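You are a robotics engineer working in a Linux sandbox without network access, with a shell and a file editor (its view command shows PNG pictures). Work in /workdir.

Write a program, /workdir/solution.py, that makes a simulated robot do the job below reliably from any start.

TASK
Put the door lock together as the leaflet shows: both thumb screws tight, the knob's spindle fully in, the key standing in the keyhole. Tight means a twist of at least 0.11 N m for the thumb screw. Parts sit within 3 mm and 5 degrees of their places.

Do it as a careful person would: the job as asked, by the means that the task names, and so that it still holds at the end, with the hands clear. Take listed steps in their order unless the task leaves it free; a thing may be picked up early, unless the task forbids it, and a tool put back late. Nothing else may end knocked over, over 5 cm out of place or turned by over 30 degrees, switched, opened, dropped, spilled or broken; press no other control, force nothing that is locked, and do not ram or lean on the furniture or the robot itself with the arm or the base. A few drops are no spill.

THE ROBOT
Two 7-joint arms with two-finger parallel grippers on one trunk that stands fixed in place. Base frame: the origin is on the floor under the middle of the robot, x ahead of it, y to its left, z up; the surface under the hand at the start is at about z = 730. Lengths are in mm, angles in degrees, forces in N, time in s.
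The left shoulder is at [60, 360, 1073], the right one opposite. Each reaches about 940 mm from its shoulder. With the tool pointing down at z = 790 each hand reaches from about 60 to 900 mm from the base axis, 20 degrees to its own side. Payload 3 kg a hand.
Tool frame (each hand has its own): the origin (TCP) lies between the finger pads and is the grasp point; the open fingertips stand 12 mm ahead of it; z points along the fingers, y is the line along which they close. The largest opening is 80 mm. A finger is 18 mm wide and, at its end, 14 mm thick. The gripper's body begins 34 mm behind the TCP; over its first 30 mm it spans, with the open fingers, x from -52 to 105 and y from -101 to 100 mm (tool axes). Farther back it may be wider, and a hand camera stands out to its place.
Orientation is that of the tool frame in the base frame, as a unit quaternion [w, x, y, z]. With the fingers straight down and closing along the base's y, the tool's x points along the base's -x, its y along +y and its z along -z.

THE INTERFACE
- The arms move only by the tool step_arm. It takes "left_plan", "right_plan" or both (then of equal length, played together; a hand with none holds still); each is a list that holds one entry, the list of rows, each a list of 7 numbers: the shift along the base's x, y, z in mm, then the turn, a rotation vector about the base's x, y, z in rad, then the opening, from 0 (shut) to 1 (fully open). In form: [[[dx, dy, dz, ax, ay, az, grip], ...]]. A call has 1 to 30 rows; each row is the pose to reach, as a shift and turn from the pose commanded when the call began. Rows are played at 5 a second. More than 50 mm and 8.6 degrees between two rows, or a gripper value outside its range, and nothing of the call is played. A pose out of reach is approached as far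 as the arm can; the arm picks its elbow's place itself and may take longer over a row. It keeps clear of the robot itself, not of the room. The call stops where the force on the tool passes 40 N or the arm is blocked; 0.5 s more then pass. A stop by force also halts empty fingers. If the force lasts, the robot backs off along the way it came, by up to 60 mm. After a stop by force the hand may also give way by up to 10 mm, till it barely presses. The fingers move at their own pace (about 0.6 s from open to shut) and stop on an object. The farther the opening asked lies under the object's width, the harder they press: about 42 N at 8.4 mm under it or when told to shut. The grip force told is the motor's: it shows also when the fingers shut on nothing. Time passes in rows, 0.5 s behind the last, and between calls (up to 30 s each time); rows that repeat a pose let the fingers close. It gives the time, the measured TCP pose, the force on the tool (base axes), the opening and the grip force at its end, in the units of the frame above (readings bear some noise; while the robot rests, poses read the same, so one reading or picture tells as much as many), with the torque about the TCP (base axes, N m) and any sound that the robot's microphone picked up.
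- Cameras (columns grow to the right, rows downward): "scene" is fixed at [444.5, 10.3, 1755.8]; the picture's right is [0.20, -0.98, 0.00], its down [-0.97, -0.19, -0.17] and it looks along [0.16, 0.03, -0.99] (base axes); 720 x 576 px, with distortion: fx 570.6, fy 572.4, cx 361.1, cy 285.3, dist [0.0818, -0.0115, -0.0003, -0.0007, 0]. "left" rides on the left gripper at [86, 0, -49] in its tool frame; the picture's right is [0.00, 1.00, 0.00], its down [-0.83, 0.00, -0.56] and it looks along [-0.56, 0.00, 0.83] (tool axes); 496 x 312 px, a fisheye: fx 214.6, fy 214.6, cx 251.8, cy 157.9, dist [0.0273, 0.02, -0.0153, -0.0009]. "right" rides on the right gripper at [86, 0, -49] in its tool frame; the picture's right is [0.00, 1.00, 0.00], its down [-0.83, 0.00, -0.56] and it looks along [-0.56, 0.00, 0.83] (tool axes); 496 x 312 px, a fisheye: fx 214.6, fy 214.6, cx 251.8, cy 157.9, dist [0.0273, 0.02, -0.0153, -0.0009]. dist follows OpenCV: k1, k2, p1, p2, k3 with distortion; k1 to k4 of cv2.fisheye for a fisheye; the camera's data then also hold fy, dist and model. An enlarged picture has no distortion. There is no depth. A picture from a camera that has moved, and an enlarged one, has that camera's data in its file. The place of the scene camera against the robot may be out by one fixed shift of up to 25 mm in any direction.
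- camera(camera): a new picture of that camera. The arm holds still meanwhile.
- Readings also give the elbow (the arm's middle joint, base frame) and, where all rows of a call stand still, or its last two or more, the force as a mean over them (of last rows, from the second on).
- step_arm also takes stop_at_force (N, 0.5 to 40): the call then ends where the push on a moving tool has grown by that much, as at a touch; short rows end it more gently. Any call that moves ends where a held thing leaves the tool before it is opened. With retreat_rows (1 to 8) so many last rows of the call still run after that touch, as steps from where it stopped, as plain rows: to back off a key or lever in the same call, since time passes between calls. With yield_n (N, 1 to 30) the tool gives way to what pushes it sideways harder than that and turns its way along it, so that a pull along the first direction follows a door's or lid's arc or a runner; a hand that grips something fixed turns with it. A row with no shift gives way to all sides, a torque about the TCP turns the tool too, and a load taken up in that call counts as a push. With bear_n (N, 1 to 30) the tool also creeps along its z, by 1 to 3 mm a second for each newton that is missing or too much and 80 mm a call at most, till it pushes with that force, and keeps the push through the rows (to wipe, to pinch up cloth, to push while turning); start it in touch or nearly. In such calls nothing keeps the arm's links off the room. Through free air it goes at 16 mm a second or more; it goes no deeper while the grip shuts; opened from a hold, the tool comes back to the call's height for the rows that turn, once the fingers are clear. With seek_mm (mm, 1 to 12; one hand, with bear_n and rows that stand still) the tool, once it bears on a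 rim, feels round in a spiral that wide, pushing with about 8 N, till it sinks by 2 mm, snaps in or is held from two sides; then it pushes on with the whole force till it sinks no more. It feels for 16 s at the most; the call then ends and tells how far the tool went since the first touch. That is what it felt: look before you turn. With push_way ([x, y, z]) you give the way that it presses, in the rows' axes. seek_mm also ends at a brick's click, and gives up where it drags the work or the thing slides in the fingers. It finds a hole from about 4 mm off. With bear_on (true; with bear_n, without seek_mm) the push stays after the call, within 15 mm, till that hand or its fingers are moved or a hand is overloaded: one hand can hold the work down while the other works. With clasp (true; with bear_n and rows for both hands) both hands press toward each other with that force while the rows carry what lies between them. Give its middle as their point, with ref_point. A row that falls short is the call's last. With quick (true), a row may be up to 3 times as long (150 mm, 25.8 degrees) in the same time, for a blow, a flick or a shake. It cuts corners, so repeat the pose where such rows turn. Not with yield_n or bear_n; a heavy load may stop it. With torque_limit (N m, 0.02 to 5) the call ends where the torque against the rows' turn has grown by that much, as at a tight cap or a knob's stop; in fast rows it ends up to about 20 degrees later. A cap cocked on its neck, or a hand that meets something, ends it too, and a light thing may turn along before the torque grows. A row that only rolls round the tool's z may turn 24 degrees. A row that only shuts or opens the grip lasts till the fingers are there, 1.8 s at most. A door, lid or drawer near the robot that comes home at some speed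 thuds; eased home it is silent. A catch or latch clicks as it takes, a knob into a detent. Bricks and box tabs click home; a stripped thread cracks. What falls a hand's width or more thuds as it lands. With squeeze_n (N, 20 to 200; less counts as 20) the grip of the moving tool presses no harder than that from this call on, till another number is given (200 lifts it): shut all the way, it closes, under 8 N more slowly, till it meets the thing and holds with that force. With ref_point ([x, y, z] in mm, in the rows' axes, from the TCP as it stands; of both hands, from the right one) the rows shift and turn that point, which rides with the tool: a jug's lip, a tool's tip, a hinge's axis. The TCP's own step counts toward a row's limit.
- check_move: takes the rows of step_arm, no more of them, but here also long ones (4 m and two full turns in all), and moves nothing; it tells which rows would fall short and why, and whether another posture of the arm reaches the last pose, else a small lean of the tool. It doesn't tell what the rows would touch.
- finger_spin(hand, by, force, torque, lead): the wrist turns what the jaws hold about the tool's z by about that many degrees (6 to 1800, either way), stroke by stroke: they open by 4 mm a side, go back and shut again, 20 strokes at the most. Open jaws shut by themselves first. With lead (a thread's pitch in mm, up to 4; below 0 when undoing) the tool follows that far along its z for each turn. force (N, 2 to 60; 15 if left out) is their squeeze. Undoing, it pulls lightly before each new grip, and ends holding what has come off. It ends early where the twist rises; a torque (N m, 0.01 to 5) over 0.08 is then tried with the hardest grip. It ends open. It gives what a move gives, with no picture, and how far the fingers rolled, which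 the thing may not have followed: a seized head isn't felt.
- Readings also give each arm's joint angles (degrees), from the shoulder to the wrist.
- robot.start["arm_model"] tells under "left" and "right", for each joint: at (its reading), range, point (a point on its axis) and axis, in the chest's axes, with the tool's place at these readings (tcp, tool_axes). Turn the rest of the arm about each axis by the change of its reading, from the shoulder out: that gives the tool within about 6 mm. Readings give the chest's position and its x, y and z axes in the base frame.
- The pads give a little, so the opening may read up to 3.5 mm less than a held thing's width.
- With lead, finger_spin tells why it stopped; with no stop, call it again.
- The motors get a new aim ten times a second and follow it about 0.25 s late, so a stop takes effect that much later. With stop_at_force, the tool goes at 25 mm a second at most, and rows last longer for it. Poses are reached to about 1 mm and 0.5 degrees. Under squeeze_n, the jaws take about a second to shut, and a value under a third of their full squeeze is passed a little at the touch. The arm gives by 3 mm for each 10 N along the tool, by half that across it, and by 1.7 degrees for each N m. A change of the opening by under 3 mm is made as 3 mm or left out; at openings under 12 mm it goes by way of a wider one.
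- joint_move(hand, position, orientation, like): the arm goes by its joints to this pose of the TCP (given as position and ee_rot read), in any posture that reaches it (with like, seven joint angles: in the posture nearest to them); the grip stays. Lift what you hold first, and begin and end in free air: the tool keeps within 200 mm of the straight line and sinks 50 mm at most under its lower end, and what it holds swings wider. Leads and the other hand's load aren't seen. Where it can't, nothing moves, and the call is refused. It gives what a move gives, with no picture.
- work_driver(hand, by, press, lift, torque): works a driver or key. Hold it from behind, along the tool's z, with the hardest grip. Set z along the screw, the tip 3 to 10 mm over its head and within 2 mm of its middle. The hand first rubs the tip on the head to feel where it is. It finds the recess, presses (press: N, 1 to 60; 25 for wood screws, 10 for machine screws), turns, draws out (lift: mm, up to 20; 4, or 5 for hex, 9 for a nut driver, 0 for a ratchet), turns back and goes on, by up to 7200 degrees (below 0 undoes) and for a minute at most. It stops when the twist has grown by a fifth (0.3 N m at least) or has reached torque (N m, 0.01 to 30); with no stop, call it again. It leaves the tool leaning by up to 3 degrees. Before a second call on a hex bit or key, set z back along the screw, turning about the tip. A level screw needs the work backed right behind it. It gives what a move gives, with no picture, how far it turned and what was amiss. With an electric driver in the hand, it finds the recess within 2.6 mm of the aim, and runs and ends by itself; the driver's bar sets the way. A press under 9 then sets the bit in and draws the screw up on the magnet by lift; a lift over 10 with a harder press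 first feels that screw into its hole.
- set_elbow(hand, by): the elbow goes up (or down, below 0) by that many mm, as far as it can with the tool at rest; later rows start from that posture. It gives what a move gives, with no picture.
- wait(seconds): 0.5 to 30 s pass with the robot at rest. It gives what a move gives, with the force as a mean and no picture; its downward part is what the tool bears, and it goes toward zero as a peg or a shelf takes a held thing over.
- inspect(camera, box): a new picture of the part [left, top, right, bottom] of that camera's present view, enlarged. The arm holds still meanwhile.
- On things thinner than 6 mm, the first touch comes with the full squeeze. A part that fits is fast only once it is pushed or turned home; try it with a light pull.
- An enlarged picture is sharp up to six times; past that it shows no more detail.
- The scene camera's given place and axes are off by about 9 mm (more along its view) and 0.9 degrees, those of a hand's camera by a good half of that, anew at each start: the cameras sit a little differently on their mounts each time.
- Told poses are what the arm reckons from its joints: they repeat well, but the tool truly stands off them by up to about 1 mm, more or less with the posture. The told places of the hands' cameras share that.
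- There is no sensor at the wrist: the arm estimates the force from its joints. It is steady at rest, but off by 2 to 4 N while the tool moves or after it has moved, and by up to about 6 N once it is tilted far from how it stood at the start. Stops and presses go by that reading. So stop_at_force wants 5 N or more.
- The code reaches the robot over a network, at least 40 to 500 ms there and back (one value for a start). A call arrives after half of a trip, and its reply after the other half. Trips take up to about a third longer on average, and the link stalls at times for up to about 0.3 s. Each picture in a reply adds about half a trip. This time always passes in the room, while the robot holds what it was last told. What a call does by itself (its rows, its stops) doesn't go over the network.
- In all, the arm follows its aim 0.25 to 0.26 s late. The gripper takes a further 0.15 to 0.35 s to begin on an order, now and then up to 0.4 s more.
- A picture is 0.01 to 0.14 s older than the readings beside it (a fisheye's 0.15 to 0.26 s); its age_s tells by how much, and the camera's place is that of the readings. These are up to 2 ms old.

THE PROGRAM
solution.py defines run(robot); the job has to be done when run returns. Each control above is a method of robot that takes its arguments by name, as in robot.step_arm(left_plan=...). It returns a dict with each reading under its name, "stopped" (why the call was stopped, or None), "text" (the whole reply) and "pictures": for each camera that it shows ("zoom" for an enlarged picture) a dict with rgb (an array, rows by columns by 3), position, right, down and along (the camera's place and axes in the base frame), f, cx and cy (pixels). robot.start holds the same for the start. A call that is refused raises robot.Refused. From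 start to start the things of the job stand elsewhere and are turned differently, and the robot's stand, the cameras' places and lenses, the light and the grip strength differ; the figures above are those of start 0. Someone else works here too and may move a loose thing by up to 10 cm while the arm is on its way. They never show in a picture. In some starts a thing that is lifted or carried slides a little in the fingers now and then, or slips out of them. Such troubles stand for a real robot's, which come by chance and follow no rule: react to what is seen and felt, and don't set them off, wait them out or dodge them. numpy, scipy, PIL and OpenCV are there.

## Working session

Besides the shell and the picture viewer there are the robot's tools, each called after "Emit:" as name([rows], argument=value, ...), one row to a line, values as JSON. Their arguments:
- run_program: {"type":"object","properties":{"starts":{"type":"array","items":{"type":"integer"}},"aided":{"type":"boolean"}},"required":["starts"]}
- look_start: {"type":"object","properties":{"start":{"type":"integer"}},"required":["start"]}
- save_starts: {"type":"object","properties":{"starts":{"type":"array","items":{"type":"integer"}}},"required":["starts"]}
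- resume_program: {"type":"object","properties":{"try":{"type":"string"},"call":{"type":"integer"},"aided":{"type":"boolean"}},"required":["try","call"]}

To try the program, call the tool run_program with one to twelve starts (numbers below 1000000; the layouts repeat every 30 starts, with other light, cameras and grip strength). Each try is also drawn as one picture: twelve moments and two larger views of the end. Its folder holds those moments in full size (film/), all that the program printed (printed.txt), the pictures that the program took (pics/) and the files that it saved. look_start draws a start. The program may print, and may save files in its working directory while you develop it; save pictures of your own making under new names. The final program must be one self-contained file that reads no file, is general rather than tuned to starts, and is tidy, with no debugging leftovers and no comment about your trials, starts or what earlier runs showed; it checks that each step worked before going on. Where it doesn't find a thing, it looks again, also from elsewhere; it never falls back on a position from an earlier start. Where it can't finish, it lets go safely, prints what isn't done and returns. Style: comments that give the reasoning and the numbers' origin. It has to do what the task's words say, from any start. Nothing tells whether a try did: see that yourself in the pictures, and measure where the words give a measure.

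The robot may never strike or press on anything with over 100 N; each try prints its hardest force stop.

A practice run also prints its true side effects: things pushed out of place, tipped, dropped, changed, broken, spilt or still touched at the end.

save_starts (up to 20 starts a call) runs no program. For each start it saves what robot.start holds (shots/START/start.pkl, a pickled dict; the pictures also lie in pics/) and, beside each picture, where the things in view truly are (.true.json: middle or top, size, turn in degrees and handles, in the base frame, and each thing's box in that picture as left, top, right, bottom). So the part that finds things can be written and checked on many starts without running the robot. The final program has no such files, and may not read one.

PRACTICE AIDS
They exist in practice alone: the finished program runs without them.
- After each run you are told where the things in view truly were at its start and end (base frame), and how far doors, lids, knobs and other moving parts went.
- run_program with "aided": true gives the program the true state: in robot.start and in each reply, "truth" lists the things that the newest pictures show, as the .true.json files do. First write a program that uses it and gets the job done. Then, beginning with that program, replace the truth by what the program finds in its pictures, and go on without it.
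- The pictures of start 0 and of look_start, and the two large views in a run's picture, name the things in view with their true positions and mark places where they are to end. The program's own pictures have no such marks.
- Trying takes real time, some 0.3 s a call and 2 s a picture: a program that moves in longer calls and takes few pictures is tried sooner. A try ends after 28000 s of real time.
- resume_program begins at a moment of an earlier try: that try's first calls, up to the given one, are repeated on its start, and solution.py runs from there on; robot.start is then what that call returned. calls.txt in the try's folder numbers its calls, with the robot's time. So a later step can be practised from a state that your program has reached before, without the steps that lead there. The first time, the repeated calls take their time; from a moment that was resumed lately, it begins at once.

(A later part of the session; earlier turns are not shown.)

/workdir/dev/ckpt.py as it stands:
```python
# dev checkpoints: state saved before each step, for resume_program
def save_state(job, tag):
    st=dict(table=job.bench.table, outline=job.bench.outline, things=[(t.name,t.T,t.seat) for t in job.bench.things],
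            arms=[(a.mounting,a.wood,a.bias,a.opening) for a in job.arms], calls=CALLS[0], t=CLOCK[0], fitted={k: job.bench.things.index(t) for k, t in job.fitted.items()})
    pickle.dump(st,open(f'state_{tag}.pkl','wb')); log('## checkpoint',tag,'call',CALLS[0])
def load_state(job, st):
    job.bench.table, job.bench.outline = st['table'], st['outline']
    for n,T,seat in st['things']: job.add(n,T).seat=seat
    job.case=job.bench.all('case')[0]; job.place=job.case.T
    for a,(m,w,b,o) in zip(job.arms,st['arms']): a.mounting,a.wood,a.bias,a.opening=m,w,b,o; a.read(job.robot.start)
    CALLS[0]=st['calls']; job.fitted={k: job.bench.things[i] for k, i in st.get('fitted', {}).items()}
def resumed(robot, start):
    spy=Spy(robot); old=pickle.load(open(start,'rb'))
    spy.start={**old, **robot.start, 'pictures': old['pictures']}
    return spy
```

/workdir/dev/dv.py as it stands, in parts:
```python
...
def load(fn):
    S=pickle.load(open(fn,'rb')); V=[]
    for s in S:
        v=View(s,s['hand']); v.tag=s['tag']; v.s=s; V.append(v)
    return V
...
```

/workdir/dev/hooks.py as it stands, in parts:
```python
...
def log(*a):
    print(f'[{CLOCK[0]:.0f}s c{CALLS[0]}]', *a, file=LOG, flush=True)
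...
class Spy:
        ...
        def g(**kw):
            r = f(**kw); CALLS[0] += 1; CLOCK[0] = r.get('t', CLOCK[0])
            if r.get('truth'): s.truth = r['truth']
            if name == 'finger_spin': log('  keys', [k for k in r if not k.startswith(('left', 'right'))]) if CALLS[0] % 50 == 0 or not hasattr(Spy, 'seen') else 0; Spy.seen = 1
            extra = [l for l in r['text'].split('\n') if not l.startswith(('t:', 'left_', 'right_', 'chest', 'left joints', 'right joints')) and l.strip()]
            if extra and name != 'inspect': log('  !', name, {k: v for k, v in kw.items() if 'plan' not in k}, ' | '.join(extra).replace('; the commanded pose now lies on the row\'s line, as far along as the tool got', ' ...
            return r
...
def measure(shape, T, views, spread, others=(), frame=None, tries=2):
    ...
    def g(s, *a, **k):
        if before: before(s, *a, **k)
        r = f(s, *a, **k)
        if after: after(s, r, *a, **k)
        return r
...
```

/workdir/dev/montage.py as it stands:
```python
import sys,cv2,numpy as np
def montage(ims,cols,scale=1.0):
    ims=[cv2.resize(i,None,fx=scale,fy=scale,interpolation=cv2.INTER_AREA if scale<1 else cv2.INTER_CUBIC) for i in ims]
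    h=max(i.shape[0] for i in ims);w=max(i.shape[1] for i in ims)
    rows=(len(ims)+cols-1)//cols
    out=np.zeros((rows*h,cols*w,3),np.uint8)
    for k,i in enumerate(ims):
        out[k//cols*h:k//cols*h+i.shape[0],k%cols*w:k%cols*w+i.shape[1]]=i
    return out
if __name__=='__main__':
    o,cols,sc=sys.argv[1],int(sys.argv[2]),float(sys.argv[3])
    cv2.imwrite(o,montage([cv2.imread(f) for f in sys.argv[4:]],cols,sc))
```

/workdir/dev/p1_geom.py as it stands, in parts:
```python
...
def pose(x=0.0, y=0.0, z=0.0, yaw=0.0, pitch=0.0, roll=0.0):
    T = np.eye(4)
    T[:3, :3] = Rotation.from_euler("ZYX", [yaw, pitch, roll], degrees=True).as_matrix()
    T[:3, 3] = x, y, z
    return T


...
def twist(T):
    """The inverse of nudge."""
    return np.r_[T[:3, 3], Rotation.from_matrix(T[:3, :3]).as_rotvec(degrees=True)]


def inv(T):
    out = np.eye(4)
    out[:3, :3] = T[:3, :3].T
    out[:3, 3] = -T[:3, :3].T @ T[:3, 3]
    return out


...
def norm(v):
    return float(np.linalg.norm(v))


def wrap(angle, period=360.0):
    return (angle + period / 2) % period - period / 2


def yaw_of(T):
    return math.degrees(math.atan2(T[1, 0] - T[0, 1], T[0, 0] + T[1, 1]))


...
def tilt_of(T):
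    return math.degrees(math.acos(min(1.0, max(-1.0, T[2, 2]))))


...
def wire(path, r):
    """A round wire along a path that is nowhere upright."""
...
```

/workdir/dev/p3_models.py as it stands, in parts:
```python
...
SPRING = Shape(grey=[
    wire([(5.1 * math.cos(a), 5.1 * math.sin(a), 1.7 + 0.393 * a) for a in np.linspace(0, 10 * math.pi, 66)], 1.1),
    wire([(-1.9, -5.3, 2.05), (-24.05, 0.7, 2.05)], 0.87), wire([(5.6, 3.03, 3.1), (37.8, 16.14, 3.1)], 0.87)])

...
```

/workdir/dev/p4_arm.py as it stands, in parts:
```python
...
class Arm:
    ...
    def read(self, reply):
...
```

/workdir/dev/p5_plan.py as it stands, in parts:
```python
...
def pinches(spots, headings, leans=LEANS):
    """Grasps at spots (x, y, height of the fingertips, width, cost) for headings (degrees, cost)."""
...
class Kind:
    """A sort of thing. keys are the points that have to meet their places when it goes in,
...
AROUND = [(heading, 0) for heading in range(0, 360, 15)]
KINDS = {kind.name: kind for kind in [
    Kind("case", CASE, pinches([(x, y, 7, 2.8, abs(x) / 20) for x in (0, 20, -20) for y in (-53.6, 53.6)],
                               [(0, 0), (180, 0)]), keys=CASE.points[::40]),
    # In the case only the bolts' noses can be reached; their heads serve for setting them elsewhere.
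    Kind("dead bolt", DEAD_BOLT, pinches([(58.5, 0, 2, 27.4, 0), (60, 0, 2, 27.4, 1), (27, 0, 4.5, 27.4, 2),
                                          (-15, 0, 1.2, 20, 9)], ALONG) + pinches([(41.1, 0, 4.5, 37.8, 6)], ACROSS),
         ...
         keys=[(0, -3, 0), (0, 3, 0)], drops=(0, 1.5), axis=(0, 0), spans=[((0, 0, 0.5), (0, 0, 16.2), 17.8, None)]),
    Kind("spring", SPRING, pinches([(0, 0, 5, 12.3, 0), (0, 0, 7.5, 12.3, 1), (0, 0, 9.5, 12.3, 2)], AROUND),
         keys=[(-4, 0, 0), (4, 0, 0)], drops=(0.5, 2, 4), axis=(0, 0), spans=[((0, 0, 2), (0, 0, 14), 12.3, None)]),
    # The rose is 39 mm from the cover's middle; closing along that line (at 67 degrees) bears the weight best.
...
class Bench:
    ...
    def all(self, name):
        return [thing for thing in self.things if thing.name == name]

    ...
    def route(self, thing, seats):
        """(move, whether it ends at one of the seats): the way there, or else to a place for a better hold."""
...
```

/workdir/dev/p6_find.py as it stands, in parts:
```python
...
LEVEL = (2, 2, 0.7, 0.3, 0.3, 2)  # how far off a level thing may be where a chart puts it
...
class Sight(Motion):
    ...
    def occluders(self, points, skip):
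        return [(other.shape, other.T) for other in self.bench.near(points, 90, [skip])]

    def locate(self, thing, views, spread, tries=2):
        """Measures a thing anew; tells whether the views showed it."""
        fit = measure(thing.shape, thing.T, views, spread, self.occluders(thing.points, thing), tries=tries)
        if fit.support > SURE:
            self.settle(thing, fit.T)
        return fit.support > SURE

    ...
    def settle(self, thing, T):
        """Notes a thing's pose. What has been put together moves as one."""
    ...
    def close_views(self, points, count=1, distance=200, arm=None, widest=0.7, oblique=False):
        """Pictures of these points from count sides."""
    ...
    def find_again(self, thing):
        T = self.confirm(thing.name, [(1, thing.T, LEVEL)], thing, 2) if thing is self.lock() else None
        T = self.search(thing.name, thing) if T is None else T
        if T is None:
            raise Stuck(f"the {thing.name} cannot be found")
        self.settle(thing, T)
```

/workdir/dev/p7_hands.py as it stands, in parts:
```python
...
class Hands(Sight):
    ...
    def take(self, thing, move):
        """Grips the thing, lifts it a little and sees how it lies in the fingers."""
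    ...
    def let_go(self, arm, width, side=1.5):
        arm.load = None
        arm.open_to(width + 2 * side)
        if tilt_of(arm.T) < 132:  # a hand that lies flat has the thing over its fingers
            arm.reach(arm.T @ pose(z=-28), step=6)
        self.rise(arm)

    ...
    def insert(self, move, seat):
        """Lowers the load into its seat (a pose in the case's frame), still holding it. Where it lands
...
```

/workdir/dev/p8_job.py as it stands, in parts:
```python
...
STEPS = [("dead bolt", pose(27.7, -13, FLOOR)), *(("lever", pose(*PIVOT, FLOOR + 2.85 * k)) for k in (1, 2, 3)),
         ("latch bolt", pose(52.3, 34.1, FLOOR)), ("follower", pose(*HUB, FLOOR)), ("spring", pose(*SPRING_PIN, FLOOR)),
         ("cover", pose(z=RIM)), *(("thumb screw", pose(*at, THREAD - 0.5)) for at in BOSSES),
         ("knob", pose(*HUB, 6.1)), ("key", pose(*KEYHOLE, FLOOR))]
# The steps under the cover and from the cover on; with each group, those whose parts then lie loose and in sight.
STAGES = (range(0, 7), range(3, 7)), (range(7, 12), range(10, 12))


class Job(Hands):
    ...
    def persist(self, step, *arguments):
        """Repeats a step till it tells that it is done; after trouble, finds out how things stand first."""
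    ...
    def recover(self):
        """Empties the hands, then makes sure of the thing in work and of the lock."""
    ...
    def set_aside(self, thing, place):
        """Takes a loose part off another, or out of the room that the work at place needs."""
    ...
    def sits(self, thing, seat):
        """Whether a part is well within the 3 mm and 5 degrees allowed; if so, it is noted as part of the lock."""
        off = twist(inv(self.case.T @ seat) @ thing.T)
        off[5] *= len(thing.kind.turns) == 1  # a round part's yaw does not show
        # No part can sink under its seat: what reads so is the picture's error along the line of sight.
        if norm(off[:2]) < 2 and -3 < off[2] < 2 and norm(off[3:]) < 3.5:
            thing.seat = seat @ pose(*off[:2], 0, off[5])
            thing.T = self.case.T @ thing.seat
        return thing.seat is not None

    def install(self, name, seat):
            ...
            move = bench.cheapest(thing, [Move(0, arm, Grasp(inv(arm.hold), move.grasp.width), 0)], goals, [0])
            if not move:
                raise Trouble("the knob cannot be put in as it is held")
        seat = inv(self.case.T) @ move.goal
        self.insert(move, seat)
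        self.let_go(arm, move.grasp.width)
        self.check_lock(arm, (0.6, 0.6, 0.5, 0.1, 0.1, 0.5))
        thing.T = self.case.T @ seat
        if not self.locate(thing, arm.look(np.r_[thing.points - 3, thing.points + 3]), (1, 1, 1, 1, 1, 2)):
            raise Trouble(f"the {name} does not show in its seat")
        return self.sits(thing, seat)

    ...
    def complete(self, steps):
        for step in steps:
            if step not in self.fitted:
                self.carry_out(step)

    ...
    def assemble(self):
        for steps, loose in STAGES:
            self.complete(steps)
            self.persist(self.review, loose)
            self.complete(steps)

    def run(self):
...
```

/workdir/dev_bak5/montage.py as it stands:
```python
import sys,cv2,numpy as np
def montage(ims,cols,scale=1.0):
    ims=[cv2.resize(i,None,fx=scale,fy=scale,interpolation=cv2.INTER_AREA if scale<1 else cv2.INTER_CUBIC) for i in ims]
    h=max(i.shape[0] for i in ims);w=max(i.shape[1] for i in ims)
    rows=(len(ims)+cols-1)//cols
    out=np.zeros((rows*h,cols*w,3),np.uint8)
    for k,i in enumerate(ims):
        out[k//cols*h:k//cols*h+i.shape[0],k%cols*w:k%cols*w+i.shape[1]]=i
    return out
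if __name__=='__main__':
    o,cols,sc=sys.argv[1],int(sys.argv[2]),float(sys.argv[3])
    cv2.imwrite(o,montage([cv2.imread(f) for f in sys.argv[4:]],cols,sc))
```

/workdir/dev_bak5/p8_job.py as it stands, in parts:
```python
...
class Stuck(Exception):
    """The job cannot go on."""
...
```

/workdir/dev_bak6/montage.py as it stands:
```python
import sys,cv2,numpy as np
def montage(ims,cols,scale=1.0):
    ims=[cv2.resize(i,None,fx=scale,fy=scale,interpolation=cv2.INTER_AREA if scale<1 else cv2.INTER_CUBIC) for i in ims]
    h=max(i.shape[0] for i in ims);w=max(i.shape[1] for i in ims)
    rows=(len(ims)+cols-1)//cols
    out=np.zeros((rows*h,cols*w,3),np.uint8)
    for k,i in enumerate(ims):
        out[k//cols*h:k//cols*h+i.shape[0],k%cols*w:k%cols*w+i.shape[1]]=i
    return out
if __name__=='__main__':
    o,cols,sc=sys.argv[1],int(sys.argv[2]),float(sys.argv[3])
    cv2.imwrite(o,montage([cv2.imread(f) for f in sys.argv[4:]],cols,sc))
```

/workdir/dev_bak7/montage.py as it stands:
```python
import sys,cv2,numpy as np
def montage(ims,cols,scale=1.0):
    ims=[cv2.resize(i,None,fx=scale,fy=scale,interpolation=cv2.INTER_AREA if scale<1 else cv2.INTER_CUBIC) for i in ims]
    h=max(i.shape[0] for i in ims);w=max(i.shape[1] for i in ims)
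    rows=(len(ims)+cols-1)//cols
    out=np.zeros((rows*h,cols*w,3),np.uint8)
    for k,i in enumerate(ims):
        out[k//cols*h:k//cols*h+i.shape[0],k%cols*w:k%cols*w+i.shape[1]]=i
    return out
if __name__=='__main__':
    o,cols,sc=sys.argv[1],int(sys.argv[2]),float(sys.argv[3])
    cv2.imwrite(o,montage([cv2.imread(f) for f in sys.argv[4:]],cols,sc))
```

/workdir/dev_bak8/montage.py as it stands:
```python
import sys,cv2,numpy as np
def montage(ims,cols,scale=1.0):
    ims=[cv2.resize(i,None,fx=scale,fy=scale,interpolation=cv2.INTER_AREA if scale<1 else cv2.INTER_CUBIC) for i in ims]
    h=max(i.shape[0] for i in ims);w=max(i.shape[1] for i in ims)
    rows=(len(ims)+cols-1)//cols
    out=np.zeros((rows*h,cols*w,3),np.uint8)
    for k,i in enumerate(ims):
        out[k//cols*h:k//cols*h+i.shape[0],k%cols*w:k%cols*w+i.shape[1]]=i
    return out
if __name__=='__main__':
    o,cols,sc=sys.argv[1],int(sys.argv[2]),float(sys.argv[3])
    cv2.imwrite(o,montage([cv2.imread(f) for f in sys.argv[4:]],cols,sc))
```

```bash
cd /workdir; python3 - <<'EOF'
import re
def sub(f,a,b):
    s=open(f).read(); assert s.count(a)==1,(f,a,s.count(a)); open(f,'w').write(s.replace(a,b))
sub('dev/p3_models.py','''    wire([(5.1 * math.cos(a), 5.1 * math.sin(a), 1.7 + 0.393 * a) for a in np.linspace(0, 10 * math.pi, 66)], 1.1),
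    wire([(-1.9, -5.3, 2.05), (-24.05, 0.7, 2.05)], 0.87), wire([(5.6, 3.03, 3.1), (37.8, 16.14, 3.1)], 0.87)])''',
'''    wire([(5.2 * math.cos(a), 5.2 * math.sin(a), 0.8 + 0.4 * a) for a in np.linspace(0, 10 * math.pi, 66)], 1),
    wire([(-1.75, -5, 1), (-23.75, 1.2, 1)], 1), wire([(4.75, 3, 1), (37.2, 15.8, 1)], 1)])''')
sub('dev/p5_plan.py','''    Kind("spring", SPRING, pinches([(0, 0, 5, 12.3, 0), (0, 0, 7.5, 12.3, 1), (0, 0, 9.5, 12.3, 2)], AROUND),
         keys=[(-4, 0, 0), (4, 0, 0)], drops=(0.5, 2, 4), axis=(0, 0), spans=[((0, 0, 2), (0, 0, 14), 12.3, None)]),''',
'''    # The spring may twist as it is gripped; that shows best if a leg points at the camera or away from it.
    # On its pin, only its top turn stands over the levers.
    Kind("spring", SPRING, pinches([(0, 0, 5, 12.3, 0), (0, 0, 9.5, 12.3, 1), (0, 0, 12.2, 12.3, 4)],
                                   [(heading, abs(wrap(heading - 10, 180)) / 30) for heading, _ in AROUND]),
         keys=[(-4, 0, 0), (4, 0, 0)], drops=(0.5, 3), axis=(0, 0), spans=[((0, 0, 1), (0, 0, 13), 12.3, None)]),''')
sub('dev/p6_find.py','''            raise Stuck(f"the {thing.name} cannot be found")
        self.settle(thing, T)''','''            raise Stuck(f"the {thing.name} cannot be found")
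        # An upright key stands in a keyhole, which hides the bit; and the bow is the same from both sides.
        if thing.name == "key" and tilt_of(T) < 15 and abs(wrap(yaw_of(T) - yaw_of(thing.T))) > 90:
            T = T @ pose(yaw=180)
        self.settle(thing, T)
''')
sub('dev/p8_job.py','''# The steps under the cover and from the cover on; with each group, those whose parts then lie loose and in sight.
STAGES = (range(0, 7), range(3, 7)), (range(7, 12), range(10, 12))
''','''INSIDE, ON_TOP = range(0, 7), range(3, 7)  # the steps under the cover; those of them whose parts stay in sight
''')
sub('dev/p8_job.py','''        for steps, loose in STAGES:
            self.complete(steps)
            self.persist(self.review, loose)
            self.complete(steps)
''','''        self.complete(INSIDE)
        self.persist(self.review, ON_TOP)
        self.complete(range(len(STEPS)))
''')
sub('dev/p8_job.py','''        if norm(off[:2]) < 2 and -3 < off[2] < 2 and norm(off[3:]) < 3.5:''','''        lean = 5 if thing.name == "key" else 3.5  # the key is free to lean in its hole
        if norm(off[:2]) < 2 and -3 < off[2] < 2 and norm(off[3:]) < lean and abs(off[5]) < 3:''')
sub('dev/p8_job.py','''(1, 1, 1, 1, 1, 2)):''','''(1, 1, 1, 1, 1, 4), 4):''')
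EOF
cat > dev/e17.py <<'EOF'
def precise(job, sp, tag):
    views = job.close_views(np.vstack([job.case.points]), 2, 170, widest=0.4)
    job.locate(job.case, views, LEVEL); seat = job.case.T @ STEPS[6][1]
    f = measure(SPRING, seat, views, (1, 1, 1, 1, 1, 4), job.occluders(sp.points, sp), tries=4)
    log('TRIAL', tag, 'quick', twist(inv(STEPS[6][1]) @ sp.seat)[5] if sp.seat is not None else None, 'precise', twist(inv(seat) @ f.T), round(f.support, 2))
    sp.T = f.T
def run(robot):
    n = 140 if robot.start['t'] > 560 else 133
    job = Job(resumed(robot, f'/workdir/shots/{n % 30}/start.pkl'))
    load_state(job, pickle.load(open(f'/workdir/runs/033_start{n}/state_6.pkl','rb')))
    sp = job.bench.all('spring')[0]; kind = KINDS['spring']; allg = kind.grasps
    H = [(heading, abs(wrap(heading - 10, 180)) / 30) for heading, _ in AROUND]
    def only(tips, drop):
        kind.grasps = sorted(pinches([(0, 0, tips, 12.3, 0)], H), key=lambda g: g.cost); kind.drops = (drop,)
    for k in range(8):
        tips, drop = [(9.5, 3), (11, 1.5)][k % 2]
        only(tips, drop)
        job.persist(job.install, *STEPS[6]); precise(job, sp, f'tips {tips}')
        only(12.2, 0.5); sp.seat = None
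        if k % 4 < 2:
            move, final = job.bench.route(sp, [job.case.T @ STEPS[6][1]])
            try:
                job.take(sp, move); job.insert(move, STEPS[6][1]); job.let_go(move.arm, 12.3); sp.T = job.case.T @ STEPS[6][1]
                precise(job, sp, 'reseat')
            except Trouble: job.recover()
        for _ in range(3):
            try:
                job.set_aside(sp, job.case.T); break
            except Trouble: job.recover()
EOF
dev/all.sh dev/hooks.py dev/ckpt.py dev/e17.py; grep -h 'checkpoint 6' runs/033_start1{33,40}/log.txt; grep -v '  fit' runs/033_start138/log.txt | cut -c1-210 | sed -n '/checkpoint 11/,$p' | head -90
```

```text
[407s c376] ## checkpoint 6 call 376
[651s c365] ## checkpoint 6 call 365
[1658s c751] ## checkpoint 11 call 751
[1658s c751] == key right cost 0.0 at [ 653. -245.  773.] tilt 0 grasp [-0.  0. 65.] [ -0.  -0.  -0. -90.] 13.0 0 wind 29
[1665s c752] unwind left 94
[1668s c753] unwound 6
[1687s c763] insert key
[1694s c765]   held [  7.52 -32.8   43.55  -0.24  -0.24  -0.1 ] None
[1698s c769]   held [  8.37 -32.7   27.73   0.05   0.1   -0.08] None
[1705s c774]   held [  7.98 -33.62   2.54  -0.07   0.18  -0.61] None
[1712s c781] seated key [-0.12 -1.17  1.11  0.24  0.12 -0.98]
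[1712s c781] review range(10, 12)
[1732s c787] find again key [626.16  62.13 770.  ]
[1753s c795] examined key [626.16  62.13 770.  ] -> [626.53  63.31 770.85] tilt 4 s 0.57
[1804s c814] examined key [610.16  80.13 760.78] -> [626.75  64.04 770.83] tilt 2 s 0.63
[1804s c814] found again key [626.75  64.04 770.83] tilt 2
[1804s c814] ## checkpoint 11 call 814
[1804s c814] seated key [ -0.7   -1.62   0.86  -0.02  -3.46 179.14]
[1804s c814] == key right cost 0.4 at [627.  64. 771.] tilt 2 grasp [-0. -0. 65.] [ 0. -0.  0. 90.] 13.0 0.5 wind 25
[1838s c825]   held [  6.86 -34.86  31.53  -0.29  -4.26 178.91] None
[1838s c825] set_down key [630. 220. 731.] tilt 40
[1852s c831] find again key [606.44 219.88 760.13]
[1857s c832] unwind right 79
[1859s c833] unwound 6
[1875s c840] examined key [606.44 219.88 760.13] -> [609.44 245.33 735.22] tilt 90 s 0.53
[1925s c859] examined key [608.44 245.88 734.25] -> [609.75 245.63 735.36] tilt 90 s 0.55
[1949s c866] examined key [638.44 117.88 803.53] -> [654.27  84.14 759.52] tilt 59 s 0.32
[1976s c873] examined key [668.44 117.88 803.53] -> [645.59  84.63 749.22] tilt 92 s 0.32
[1976s c873] found again key [609.75 245.63 735.36] tilt 90
[1976s c873] == key left cost 6.3 at [610. 246. 735.] tilt 90 grasp [-11.4    4.13  22.03] [-31. -84.  -0. 160.] 15.0 2.5 wind 27
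[2000s c880] TROUBLE the fingers closed to 0.0 mm, not on the key
[2005s c882] find again cover [634.21  28.46 756.96]
[2017s c887] found again cover [634.74  28.67 757.09] tilt 0
[2017s c887] find again key [609.51 245.88 735.04]
[2038s c895] examined key [609.51 245.88 735.04] -> [610.01 245.92 735.07] tilt 90 s 0.52
[2087s c914] examined key [609.51 245.88 734.25] -> [610.07 245.85 735.66] tilt 89 s 0.52
[2112s c921] examined key [639.51 117.88 789.53] -> [664.16  82.73 754.63] tilt 115 s 0.36
[2138s c928] examined key [609.51 105.88 767.53] -> [607.91  80.7  736.71] tilt 81 s 0.38
[2138s c928] found again key [610.07 245.85 735.66] tilt 89
[2138s c928] == key left cost 7.8 at [610. 246. 736.] tilt 89 grasp [-10.51   1.18  33.35] [ -12. -104.   -0.   -6.] 15.0 2.5 wind 34
[2165s c937] set_down key [578. 224. 734.] tilt 89
[2188s c944] find again key [605.62 249.61 734.45]
[2203s c951] examined key [605.62 249.61 734.45] -> [607.14 247.64 734.56] tilt 89 s 0.46
[2252s c970] examined key [605.62 247.61 734.25] -> [607.01 247.72 735.03] tilt 89 s 0.5
[2277s c977] examined key [641.62 125.61 803.53] -> [634.12  97.74 768.94] tilt 42 s 0.27
[2304s c984] examined key [605.62 125.61 803.53] -> [621.4   96.7  761.94] tilt 94 s 0.28
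[2375s c1013] examined key [606.   246.   734.25] -> [607.15 247.89 735.32] tilt 89 s 0.5
[2399s c1020] examined key [618.   214.   789.53] -> [609.74 244.91 733.27] tilt 85 s 0.38
[2424s c1027] examined key [706.    78.   803.53] -> [675.42  78.44 743.1 ] tilt 89 s 0.6
[2424s c1027] found again key [607.15 247.89 735.32] tilt 89
[2424s c1027] == key left cost 7.0 at [607. 248. 735.] tilt 89 grasp [-12.15   2.87  22.24] [-20. -87.  -0. 167.] 15.0 0.5 wind 39
[2447s c1034] TROUBLE the fingers closed to 0.0 mm, not on the key
[2451s c1036] find again cover [634.74  28.67 757.09]
[2465s c1041] found again cover [634.45  28.68 757.1 ] tilt 0
[2465s c1041] find again key [606.88 247.78 733.85]
[2487s c1049] examined key [606.88 247.78 733.85] -> [613.33 243.09 735.17] tilt 89 s 0.5
[2536s c1068] examined key [612.88 241.78 734.25] -> [613.37 243.14 735.01] tilt 89 s 0.54
[2561s c1075] examined key [674.88 109.78 776.53] -> [660.4   81.42 739.28] tilt 84 s 0.37
[2588s c1082] examined key [582.88 117.78 789.53] -> [605.73  90.61 741.86] tilt 87 s 0.33
[2588s c1082] found again key [613.37 243.14 735.01] tilt 89
[2588s c1082] == key left cost 8.5 at [613. 243. 735.] tilt 89 grasp [-10.31   2.18  21.37] [ -22. -102.   -0.  -12.] 15.0 2.5 wind 57
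[2618s c1092] set_down key [578. 225. 736.] tilt 92
[2630s c1098] find again key [606.11 250.07 734.63]
[2646s c1105] examined key [606.11 250.07 734.63] -> [606.48 247.89 734.91] tilt 88 s 0.49
[2696s c1124] examined key [608.11 248.07 734.25] -> [606.87 247.61 735.28] tilt 89 s 0.49
[2720s c1131] examined key [674.11 110.07 776.53] -> [657.11  81.4  739.96] tilt 88 s 0.49
[2748s c1138] examined key [584.11 126.07 803.53] -> [606.43  97.94 767.  ] tilt 38 s 0.25
[2777s c1149] unwind left 264
[2782s c1150] unwound 10
[2809s c1161] unwind right 63
[2811s c1162] unwound 7
[2826s c1169] examined key [608.   246.   734.25] -> [606.7  247.44 735.39] tilt 89 s 0.5
[2851s c1176] examined key [620.   210.   803.53] -> [625.16 238.66 733.03] tilt 85 s 0.26
[2876s c1183] examined key [704.    78.   803.53] -> [674.46  78.95 738.88] tilt 80 s 0.62
[2876s c1183] found again key [674.46  78.95 738.88] tilt 80
[2876s c1183] seated key [-11.19 -17.2   -0.08 -54.49 -66.19  65.34]
[2876s c1183] STUCK no hand can bring the key to its place
```

```bash
cd /workdir; grep -n ' key ' runs/033_start138/log.txt | grep fit | awk '{print $2,$4,$6,$7,$8}' | awk '$1=="c878]"||$1=="c876]"||$1=="c877]"||$1=="c875]"||$1=="c930]"||$1=="c932]"||$1=="c937]"||$1=="c939]"' | head -20; grep -n -B12 'closed to 0.0' runs/033_start138/log.txt | head -16 | cut -c1-150
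```

```text
c875] 1010 v1 n406 s0.70
c877] 1011 v2 n820 s0.66
c930] 1173 v1 n489 s0.68
c932] 1174 v2 n1072 s0.57
c937] 1175 hand v1 n407
c937] 1176 hand v1 n408
1167-[1976s c873]   fit 1003 key  v3 n635 s0.25 d [ 0.52 -2.35 -0.88  4.33 -2.9  -1.08] sd [0.27 0.16 0.42 0.93 0.9  0.58]
1168-[1976s c873]   fit 1004 key  v3 n562 s0.30 d [-0.79 -2.69  0.08 -5.36  6.85  3.78] sd [0.3  0.18 0.4  0.67 1.1  0.57]
1169-[1976s c873]   fit 1005 key  v3 n650 s0.29 d [ 0.26 -0.37 -0.82  1.93  2.74 -1.78] sd [0.24 0.15 0.38 0.74 1.   0.34]
1170-[1976s c873]   fit 1006 key  v3 n445 s0.26 d [-0.52 -0.54 -0.07  1.94 -2.25  0.34] sd [0.26 0.17 0.36 1.37 0.74 0.83]
1171-[1976s c873]   fit 1007 key  v3 n572 s0.30 d [ 0.87 -0.44 -0.57 -0.56  1.91 -1.02] sd [0.31 0.19 0.41 0.48 1.07 0.58]
1172-[1976s c873]   fit 1008 key  v3 n719 s0.29 d [ 0.52 -0.25  0.69  0.4  -1.    0.53] sd [0.27 0.15 0.39 0.79 0.93 0.31]
1173-[1976s c873]   fit 1009 key  v3 n488 s0.27 d [-0.03  0.26 -0.26 -0.17 -0.78  1.14] sd [0.26 0.15 0.44 0.8  0.9  0.34]
1174-[1976s c873] examined key [668.44 117.88 803.53] -> [645.59  84.63 749.22] tilt 92 s 0.32
1175-[1976s c873] found again key [609.75 245.63 735.36] tilt 90
1176-[1976s c873] == key left cost 6.3 at [610. 246. 735.] tilt 90 grasp [-11.4    4.13  22.03] [-31. -84.  -0. 160.] 15.0 2.5 wind 27
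1177-[1991s c875]   fit 1010 key  v1 n406 s0.70 d [-0.09  0.23  0.13  0.15  0.04 -0.41] sd [0.47 0.12 1.34 1.35 1.01 0.29]
1178-[1993s c877]   fit 1011 key  v2 n820 s0.66 d [-0.15  0.02 -0.45  0.26 -0.14  0.07] sd [0.23 0.09 0.49 1.23 0.6  0.23]
1179:[2000s c880] TROUBLE the fingers closed to 0.0 mm, not on the key
--
1637-[2424s c1027]   fit 1452 key  v3 n115 s0.58 d [-1.21 -0.27  0.13  2.31 -0.82  2.52] sd [0.44 0.77 1.19 1.63 2.87 1.33]
1638-[2424s c1027]   fit 1453 key  v3 n180 s0.59 d [-1.28 -0.42 -0.49 -1.21 -1.69  0.47] sd [0.23 0.39 0.34 1.89 0.71 0.22]
```

Emit:
resume_program(try="033_start140", call=365)

```text
start 140: the program ran to its end; ended at 2045 s after 758 calls; force stops 0; side effects: none; picture: runs/034_start140/film.png
truly, at the start (base frame, mm): lock case middle [646.0, 81.0, 742.0], turned -157.0 degrees; dead bolt middle [586.0, 238.0, 737.0], turned 66.0 degrees; latch bolt middle [677.0, 301.0, 737.0], turned -85.0 degrees; square-holed follower middle [619.0, 375.0, 739.0], turned 80.0 degrees; latch spring middle [811.0, -335.0, 737.0], turned 46.0 degrees; lock lever middle [785.0, 339.0, 751.0], turned 2.0 degrees; lock lever middle [786.0, 284.0, 751.0], turned 2.0 degrees; lock lever middle [788.0, 229.0, 751.0], turned 2.0 degrees; lock cover middle [810.0, -116.0, 750.0], turned -97.0 degrees; door knob middle [670.0, -90.0, 767.0], turned 163.0 degrees; iron key middle [635.0, -255.0, 774.0], turned -90.0 degrees; thumb screw middle [635.0, -165.0, 767.0], turned -90.0 degrees; thumb screw middle [635.0, -210.0, 767.0], turned -90.0 degrees; screw holder middle [635.0, -240.0, 748.0], turned -90.0 degrees; cover holder middle [771.0, -188.0, 739.0], turned -99.0 degrees
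truly, at the end (base frame, mm): lock case middle [650.0, 73.0, 742.0], turned 131.0 degrees; dead bolt middle [642.0, 105.0, 740.0], turned 130.0 degrees; latch bolt middle [614.0, 64.0, 740.0], turned 131.0 degrees; square-holed follower middle [658.0, 33.0, 742.0], turned 131.0 degrees; latch spring middle [575.0, -20.0, 737.0], turned -50.0 degrees; lock lever middle [653.0, 88.0, 737.0], turned 131.0 degrees; lock lever middle [653.0, 88.0, 740.0], turned 131.0 degrees; lock lever middle [653.0, 88.0, 743.0], turned 131.0 degrees; lock cover middle [810.0, -116.0, 750.0], turned -97.0 degrees; door knob middle [698.0, -108.0, 767.0], turned 163.0 degrees; iron key middle [635.0, -255.0, 774.0], turned -90.0 degrees; thumb screw middle [635.0, -165.0, 767.0], turned -90.0 degrees; thumb screw middle [635.0, -210.0, 767.0], turned -90.0 degrees; screw holder middle [635.0, -240.0, 748.0], turned -90.0 degrees; cover holder middle [771.0, -188.0, 739.0], turned -99.0 degrees; lever holder middle [790.0, 284.0, 740.0], turned -88.0 degrees
Trying again: the spring has slid too far in the fingers.
```

```bash
cd /workdir; grep -v '  fit' runs/034_start140/log.txt | grep -E 'TRIAL|TROUBLE|==|held' | awk '/held/{last=$0;next} /TRIAL/{print last} {print}' | cut -c1-170; python3 dev/montage.py out/m.png 3 0.8 runs/033_start138/fits/{1010,1011,1175}.jpg
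```

```text
[0s c365] == spring right cost 2.1 at [ 811. -336.  736.] tilt 0 grasp [-0.   0.  21.5] [ 0. -0.  0.  0.] 21.3 3 wind 46
[693s c389]   held [12.19 11.35  6.42 -0.33  0.06  0.44] None
[724s c412] TRIAL tips 9.5 quick 0.07991827617928852 precise [ 0.56 -0.56  0.29 -0.26 -0.19  0.46] 0.66
[724s c412] == spring right cost 0.6 at [624.  81. 740.] tilt 0 grasp [-0.   0.  24.2] [ 0. -0.  0.  0.] 21.3 0.5 wind 44
[770s c438]   held [11.71 11.98  3.54  0.14  0.41  0.66] None
[796s c456] TRIAL reseat quick None precise [ 0.39  0.2   0.63 -0.11 -0.08  0.59] 0.64
[796s c456] == spring right cost 1.9 at [623.  80. 740.] tilt 0 grasp [-0.   0.  24.2] [ 0. -0.  0.  0.] 21.3 0.5 wind 47
[840s c474] == spring right cost 1.1 at [548. -18. 736.] tilt 0 grasp [-0. -0. 23.] [ 0. -0.  0. 15.] 21.3 1.5 wind 58
[864s c495] TROUBLE the spring has slid too far in the fingers
[1059s c549] == spring left cost 1.7 at [548.  72. 736.] tilt 2 grasp [ 0. -0. 23.] [  0.   0.   0. 165.] 21.3 1.5 wind 34
[1114s c573]   held [12.74 12.62  4.26  0.02  0.07  0.91] None
[1139s c595] TRIAL tips 11 quick 0.14289254241942206 precise [ 0.41  0.01  0.14 -0.37  0.13  0.35] 0.68
[1139s c595] == spring left cost 1.1 at [623.  80. 740.] tilt 0 grasp [ 0.  -0.  24.2] [  0.   0.   0. 165.] 21.3 0.5 wind 40
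[1178s c619]   held [12.28 11.49  3.77 -0.13  0.44 -0.62] None
[1200s c636] TRIAL reseat quick None precise [-0.03  0.16  0.22 -0.23  0.16 -2.09] 0.67
[1200s c636] == spring right cost 1.9 at [624.  80. 740.] tilt 0 grasp [-0.   0.  24.2] [ 0. -0.  0.  0.] 21.3 0.5 wind 56
[1244s c654] == spring right cost 2.1 at [548. -18. 736.] tilt 0 grasp [-0.   0.  21.5] [ 0. -0.  0.  0.] 21.3 3 wind 64
[1274s c677]   held [12.12 11.4   5.68 -0.34  0.26  0.3 ] None
[1305s c700] TRIAL tips 9.5 quick 0.3107917728258338 precise [ 0.23 -0.24  0.53  0.15  0.18  0.98] 0.63
[1305s c700] == spring right cost 1.9 at [624.  79. 740.] tilt 0 grasp [ 0.  -0.  24.2] [  0.   0.   0. 180.] 21.3 0.5 wind 56
[1354s c719] == spring left cost 1.6 at [548. -18. 736.] tilt 0 grasp [-0. -0. 23.] [ 0. -0.  0. 30.] 21.3 1.5 wind 15
[1397s c744]   held [12.21 12.05  3.96 -0.07 -0.03 -0.31] None
[1426s c768] TRIAL tips 11 quick 0.10832452065172415 precise [ 0.57 -0.39 -0.12 -0.17 -0.09  0.56] 0.59
[1426s c768] == spring left cost 4.2 at [624.  80. 739.] tilt 0 grasp [-0.  -0.  24.2] [ 0. -0.  0. 90.] 21.3 0.5 wind 43
[1467s c785] == spring left cost 2.5 at [548. -18. 736.] tilt 0 grasp [-0.  -0.  21.5] [ 0. -0.  0. 30.] 21.3 3 wind 23
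[1504s c809]   held [12.14 12.27  5.42  0.04  0.2  -0.07] None
[1534s c833] TRIAL tips 9.5 quick 0.04511636731820232 precise [ 0.69  0.02  0.18 -0.28  0.13  0.1 ] 0.67
[1534s c833] == spring left cost 1.1 at [624.  80. 740.] tilt 0 grasp [ 0.  -0.  24.2] [  0.   0.   0. 165.] 21.3 0.5 wind 40
[1574s c857]   held [12.   11.73  3.47 -0.09 -0.15  0.05] None
[1595s c874] TRIAL reseat quick None precise [-0.22 -0.17  0.44 -0.18 -0.12  0.38] 0.63
[1595s c874] == spring right cost 1.9 at [625.  80. 740.] tilt 0 grasp [-0.   0.  24.2] [ 0. -0.  0.  0.] 21.3 0.5 wind 18
[1639s c892] == spring right cost 1.2 at [548. -18. 736.] tilt 0 grasp [-0.  0. 23.] [ 0. -0.  0.  0.] 21.3 1.5 wind 6
[1670s c915]   held [11.79 11.85  4.72  0.05  0.46 -0.06] None
[1701s c938] TRIAL tips 11 quick -0.5748014347498274 precise [ 0.4   0.14  0.26 -0.42  0.23  0.05] 0.58
[1701s c938] == spring right cost 0.6 at [624.  80. 740.] tilt 0 grasp [-0.   0.  24.2] [ 0. -0.  0.  0.] 21.3 0.5 wind 19
[1762s c965]   held [12.13 13.04  2.52 -0.74 -0.17  0.46] stopped in row 2 (right hand): it sank and bears again, or is held from two sides; the commanded pose is now the
[1790s c984] TRIAL reseat quick None precise [ 0.48 -0.38 -0.34  0.08 -0.04 13.71] 0.59
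[1790s c984] == spring left cost 5.1 at [623.  73. 739.] tilt 0 grasp [-0.  -0.  24.2] [ 0. -0.  0. 75.] 18.3 0.5 wind 38
[1828s c1000] == spring right cost 2.1 at [548. -18. 736.] tilt 0 grasp [ 0.  -0.  21.5] [  0.   0.   0. 180.] 21.3 3 wind 26
[1867s c1021]   held [12.15 12.19  5.52  0.04 -0.22 -0.04] None
[1896s c1042] TRIAL tips 9.5 quick -2.7316282574004105 precise [-0.16  0.51  0.14  0.08 -0.01 -3.85] 0.36
[1896s c1042] == spring right cost 1.8 at [624.  76. 740.] tilt 0 grasp [-0.   0.  24.2] [ 0. -0.  0.  0.] 21.3 0.5 wind 26
[1941s c1060] == spring right cost 1.1 at [608. -48. 736.] tilt 0 grasp [-0. -0. 23.] [ 0. -0.  0. 15.] 21.3 1.5 wind 4
[1972s c1083]   held [11.81 11.91  4.74  0.2  -0.   -0.7 ] None
[2003s c1106] TRIAL tips 11 quick -2.540087508097993 precise [ 0.77  0.15 -0.45  0.16 -0.16 -4.86] 0.4
[2003s c1106] == spring left cost 7.6 at [624.  77. 739.] tilt 0 grasp [ 0.65  1.12 26.12] [-13.   7.   0.  60.] 21.3 0.5 wind 38
```

View /workdir/out/m.png

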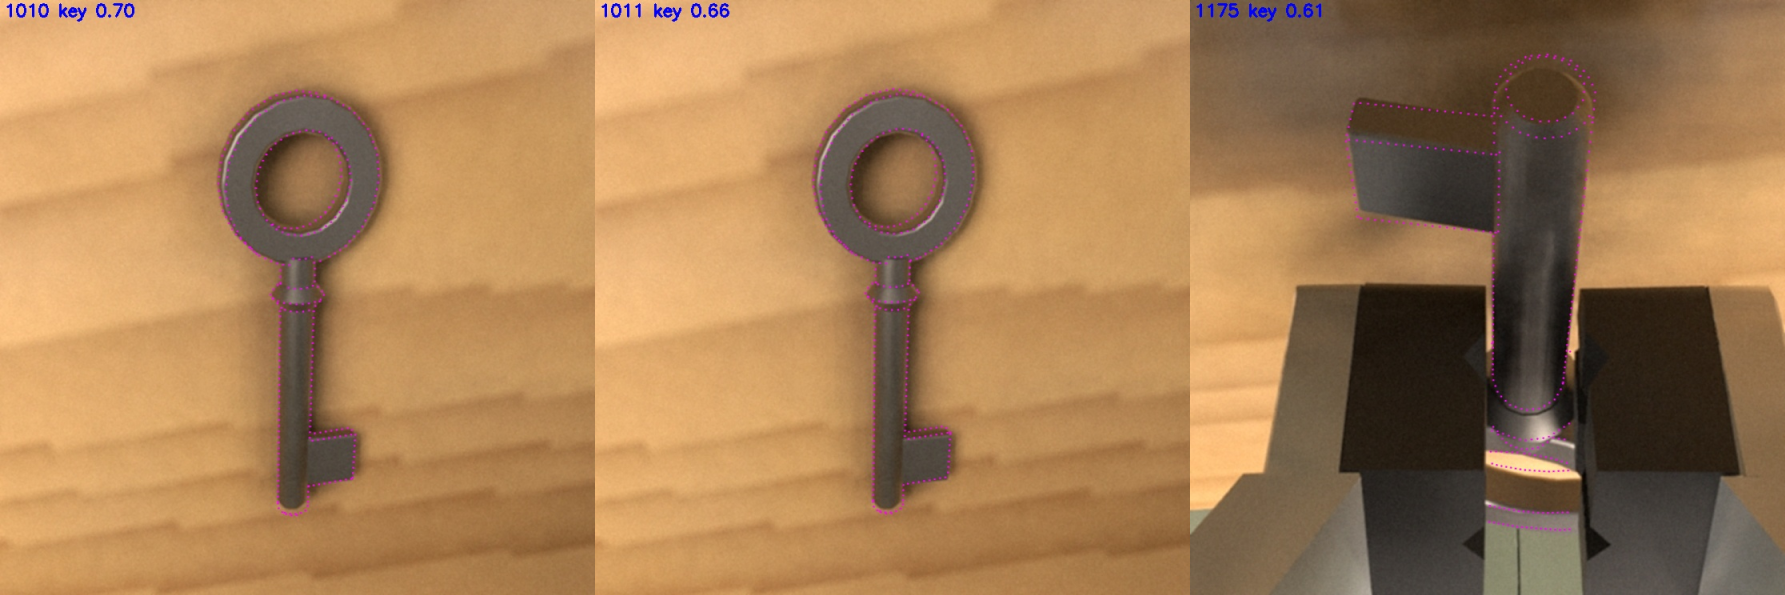

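```bash
cd /workdir; awk '/c938\] TRIAL/,/c1000\] ==/' runs/034_start140/log.txt | cut -c1-200 | head -50; awk '/c1021\]   held/,/c1042\] ==/' runs/034_start140/log.txt | cut -c1-160
```

```text
[1701s c938] TRIAL tips 11 quick -0.5748014347498274 precise [ 0.4   0.14  0.26 -0.42  0.23  0.05] 0.58
[1701s c938] == spring right cost 0.6 at [624.  80. 740.] tilt 0 grasp [-0.   0.  24.2] [ 0. -0.  0.  0.] 21.3 0.5 wind 19
[1710s c939] unwind left 128
[1713s c940] unwound 15
[1717s c942]   fit 371 spring  v1 n399 s0.74 d [-0.36  0.13  0.01 -0.01  0.    0.29] sd [0.22 0.31 0.73 0.3  0.3  0.34]
[1720s c944]   fit 372 spring  v2 n780 s0.72 d [ 0.02  0.19 -0.19  0.01 -0.   -0.34] sd [0.2  0.3  0.53 0.29 0.29 0.37]
[1731s c950]   fit 373 spring hand v1 n377 s0.60 d [-0.01  0.13 -0.01 -0.06 -0.04  0.11] sd [0.38 0.19 0.34 0.56 1.04 0.93]
[1731s c950]   fit 374 spring hand v1 n416 s0.69 d [ 1.22  0.1   0.98 -0.17  3.7  -0.16] sd [1.3  0.28 1.15 1.21 1.87 1.64]
[1731s c950]   fit 375 spring hand v1 n403 s0.68 d [-0.    0.01 -0.02 -0.01 -0.08 -0.03] sd [0.38 0.2  0.33 0.56 0.98 0.97]
[1731s c950]   held [10.25 12.6  30.73 -0.43  4.32  0.16] None
[1731s c950] insert spring
[1734s c952]   fit 376 spring hand v1 n424 s0.70 d [ 0.1  -0.01  0.09 -0.01  0.09 -0.01] sd [0.37 0.18 0.34 0.56 1.02 0.97]
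[1734s c952]   fit 377 spring hand v1 n435 s0.72 d [ 0.76 -0.12 -0.58  0.06  1.67  0.06] sd [1.09 0.25 0.99 1.13 1.51 1.44]
[1734s c952]   fit 378 spring hand v1 n432 s0.73 d [ 0.01  0.01 -0.02 -0.01  0.08  0.05] sd [0.37 0.18 0.33 0.55 0.94 0.89]
[1734s c952]   held [12.32 11.53 43.11 -0.21 -0.32  0.2 ] None
[1734s c956]   fit 379 case  v4 n1866 s0.85 d [ 0.68 -1.42 -0.53 -0.05 -0.02  2.18] sd [0.06 0.06 0.09 0.09 0.11 0.06]
[1739s c958]   fit 380 spring hand v1 n420 s0.70 d [ 0.01 -0.03 -0.02  0.    0.07 -0.04] sd [0.37 0.18 0.33 0.55 1.   0.94]
[1739s c958]   fit 381 spring hand v1 n433 s0.68 d [-0.66  0.08  0.37 -0.06  0.05  0.26] sd [1.25 0.29 1.08 1.19 1.62 1.69]
[1739s c958]   held [11.78 12.45 28.72  0.2   0.31 -0.11] None
[1739s c962]   fit 382 case  v4 n1789 s0.81 d [-0.22 -0.07  0.21 -0.01 -0.01  0.05] sd [0.06 0.07 0.07 0.07 0.08 0.06]
[1747s c963]   ! step_arm {'stop_at_force': 7} stopped in row 15 (right hand): the force on the tool changed by as much as was asked
[1762s c964]   ! step_arm {'bear_n': 7, 'seek_mm': 2, 'push_way': [0, 0, -1]} the right tool went since the first touch: [-1.8, -0.4, -5.8] | stopped in row 2 (right hand): it sank and bears again, or
[1762s c965]   fit 383 spring hand v1 n348 s0.66 d [-0.29  0.11 -0.33 -0.08 -0.04  0.08] sd [0.37 0.18 0.34 0.55 1.01 0.93]
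[1762s c965]   fit 384 spring hand v1 n275 s0.66 d [-0.67  0.37 -0.33 -0.44 -0.07  1.03] sd [1.38 0.26 1.22 1.11 2.02 1.87]
[1762s c965]   held [12.13 13.04  2.52 -0.74 -0.17  0.46] stopped in row 2 (right hand): it sank and bears again, or is held from two sides; the commanded pose is now the measured one
[1762s c970]   fit 385 case  v5 n1850 s0.43 d [-0.39  1.25  0.32 -0.01 -0.02  5.44] sd [0.09 0.09 0.12 0.09 0.09 0.11]
[1790s c984]   fit 386 case  v8 n3569 s0.72 d [-0.52 -1.51 -0.16  0.06 -0.03  0.9 ] sd [0.06 0.06 0.11 0.13 0.16 0.05]
[1790s c984]   fit 387 spring  v8 n844 s0.59 d [-0.21 -1.43 -0.33 -0.02  0.09 13.71] sd [0.09 0.09 0.47 0.73 0.74 0.32]
[1790s c984] TRIAL reseat quick None precise [ 0.48 -0.38 -0.34  0.08 -0.04 13.71] 0.59
[1790s c984] == spring left cost 5.1 at [623.  73. 739.] tilt 0 grasp [-0.  -0.  24.2] [ 0. -0.  0. 75.] 18.3 0.5 wind 38
[1799s c986]   fit 388 spring  v1 n398 s0.60 d [-0.26 -0.77  0.02  0.   -0.    1.85] sd [0.34 0.23 0.74 0.29 0.3  0.43]
[1801s c988]   fit 389 spring  v2 n807 s0.62 d [-0.11 -0.21  0.16 -0.02  0.01 -0.57] sd [0.27 0.19 0.43 0.29 0.29 0.35]
[1812s c994]   fit 390 spring hand v1 n360 s0.64 d [ 0.3  -0.01  0.33  0.09  0.44 -0.25] sd [0.39 0.21 0.32 0.57 0.97 1.12]
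[1812s c994]   fit 391 spring hand v1 n382 s0.82 d [ 0.76  0.12 -0.48  0.11  3.98 -2.21] sd [1.21 0.27 0.95 1.17 1.36 1.52]
[1812s c994]   fit 392 spring hand v1 n383 s0.82 d [ 0.01  0.04 -0.01 -0.02  0.09 -0.06] sd [0.38 0.2  0.31 0.53 0.87 0.8 ]
[1812s c994]   held [12.35 10.11 31.17 -3.94  0.47 17.18] None
[1812s c994] set_down spring [543. -11. 729.] tilt 0
[1820s c996]   fit 393 spring hand v1 n356 s0.84 d [ 0.08  0.    0.05  0.03  0.26 -0.24] sd [0.38 0.19 0.31 0.53 0.9  0.85]
[1820s c996]   fit 394 spring hand v1 n355 s0.85 d [ 0.34  0.02 -0.24 -0.13  1.18 -0.67] sd [1.03 0.25 0.81 1.17 1.37 1.65]
[1828s c1000] == spring right cost 2.1 at [548. -18. 736.] tilt 0 grasp [ 0.  -0.  21.5] [  0.   0.   0. 180.] 21.3 3 wind 26
[1867s c1021]   held [12.15 12.19  5.52  0.04 -0.22 -0.04] None
[1867s c1025]   fit 410 case  v4 n1270 s0.83 d [ 0.01 -0.03  0.14 -0.02 -0.01  0.02] sd [0.09 0.07 0.06 0.06 0.08 0.08]
[1875s c1029]   fit 411 case  v2 n1229 s0.79 d [ 0.07  0.03 -0.1  -0.    0.    0.01] sd [0.11 0.09 0.12 0.08 0.09 0.09]
[1875s c1030]   fit 412 spring  v1 n406 s0.50 d [ 0.56 -0.26  0.37  0.   -0.09 -2.73] sd [0.43 0.49 0.75 0.93 0.93 1.51]
[1875s c1030] seated spring [-0.81  0.06  0.39 -0.07  0.06 -2.73]
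[1896s c1042]   fit 413 case  v8 n3687 s0.66 d [-0.35 -0.19  0.15  0.08  0.15 -0.23] sd [0.06 0.06 0.13 0.15 0.17 0.05]
[1896s c1042]   fit 414 spring  v8 n935 s0.36 d [-0.14  0.11  0.15 -0.05  0.07 -3.85] sd [0.1  0.16 0.49 0.85 0.81 0.76]
[1896s c1042] TRIAL tips 9.5 quick -2.7316282574004105 precise [-0.16  0.51  0.14  0.08 -0.01 -3.85] 0.36
[1896s c1042] == spring right cost 1.8 at [624.  76. 740.] tilt 0 grasp [-0.   0.  24.2] [ 0. -0.  0.  0.] 21.3 0.5 wind 26
```

```bash
cd /workdir; python3 dev/montage.py out/m.png 3 0.85 runs/034_start140/fits/{380,385,387,388,412,414}.jpg
```

```text
(no output)
```

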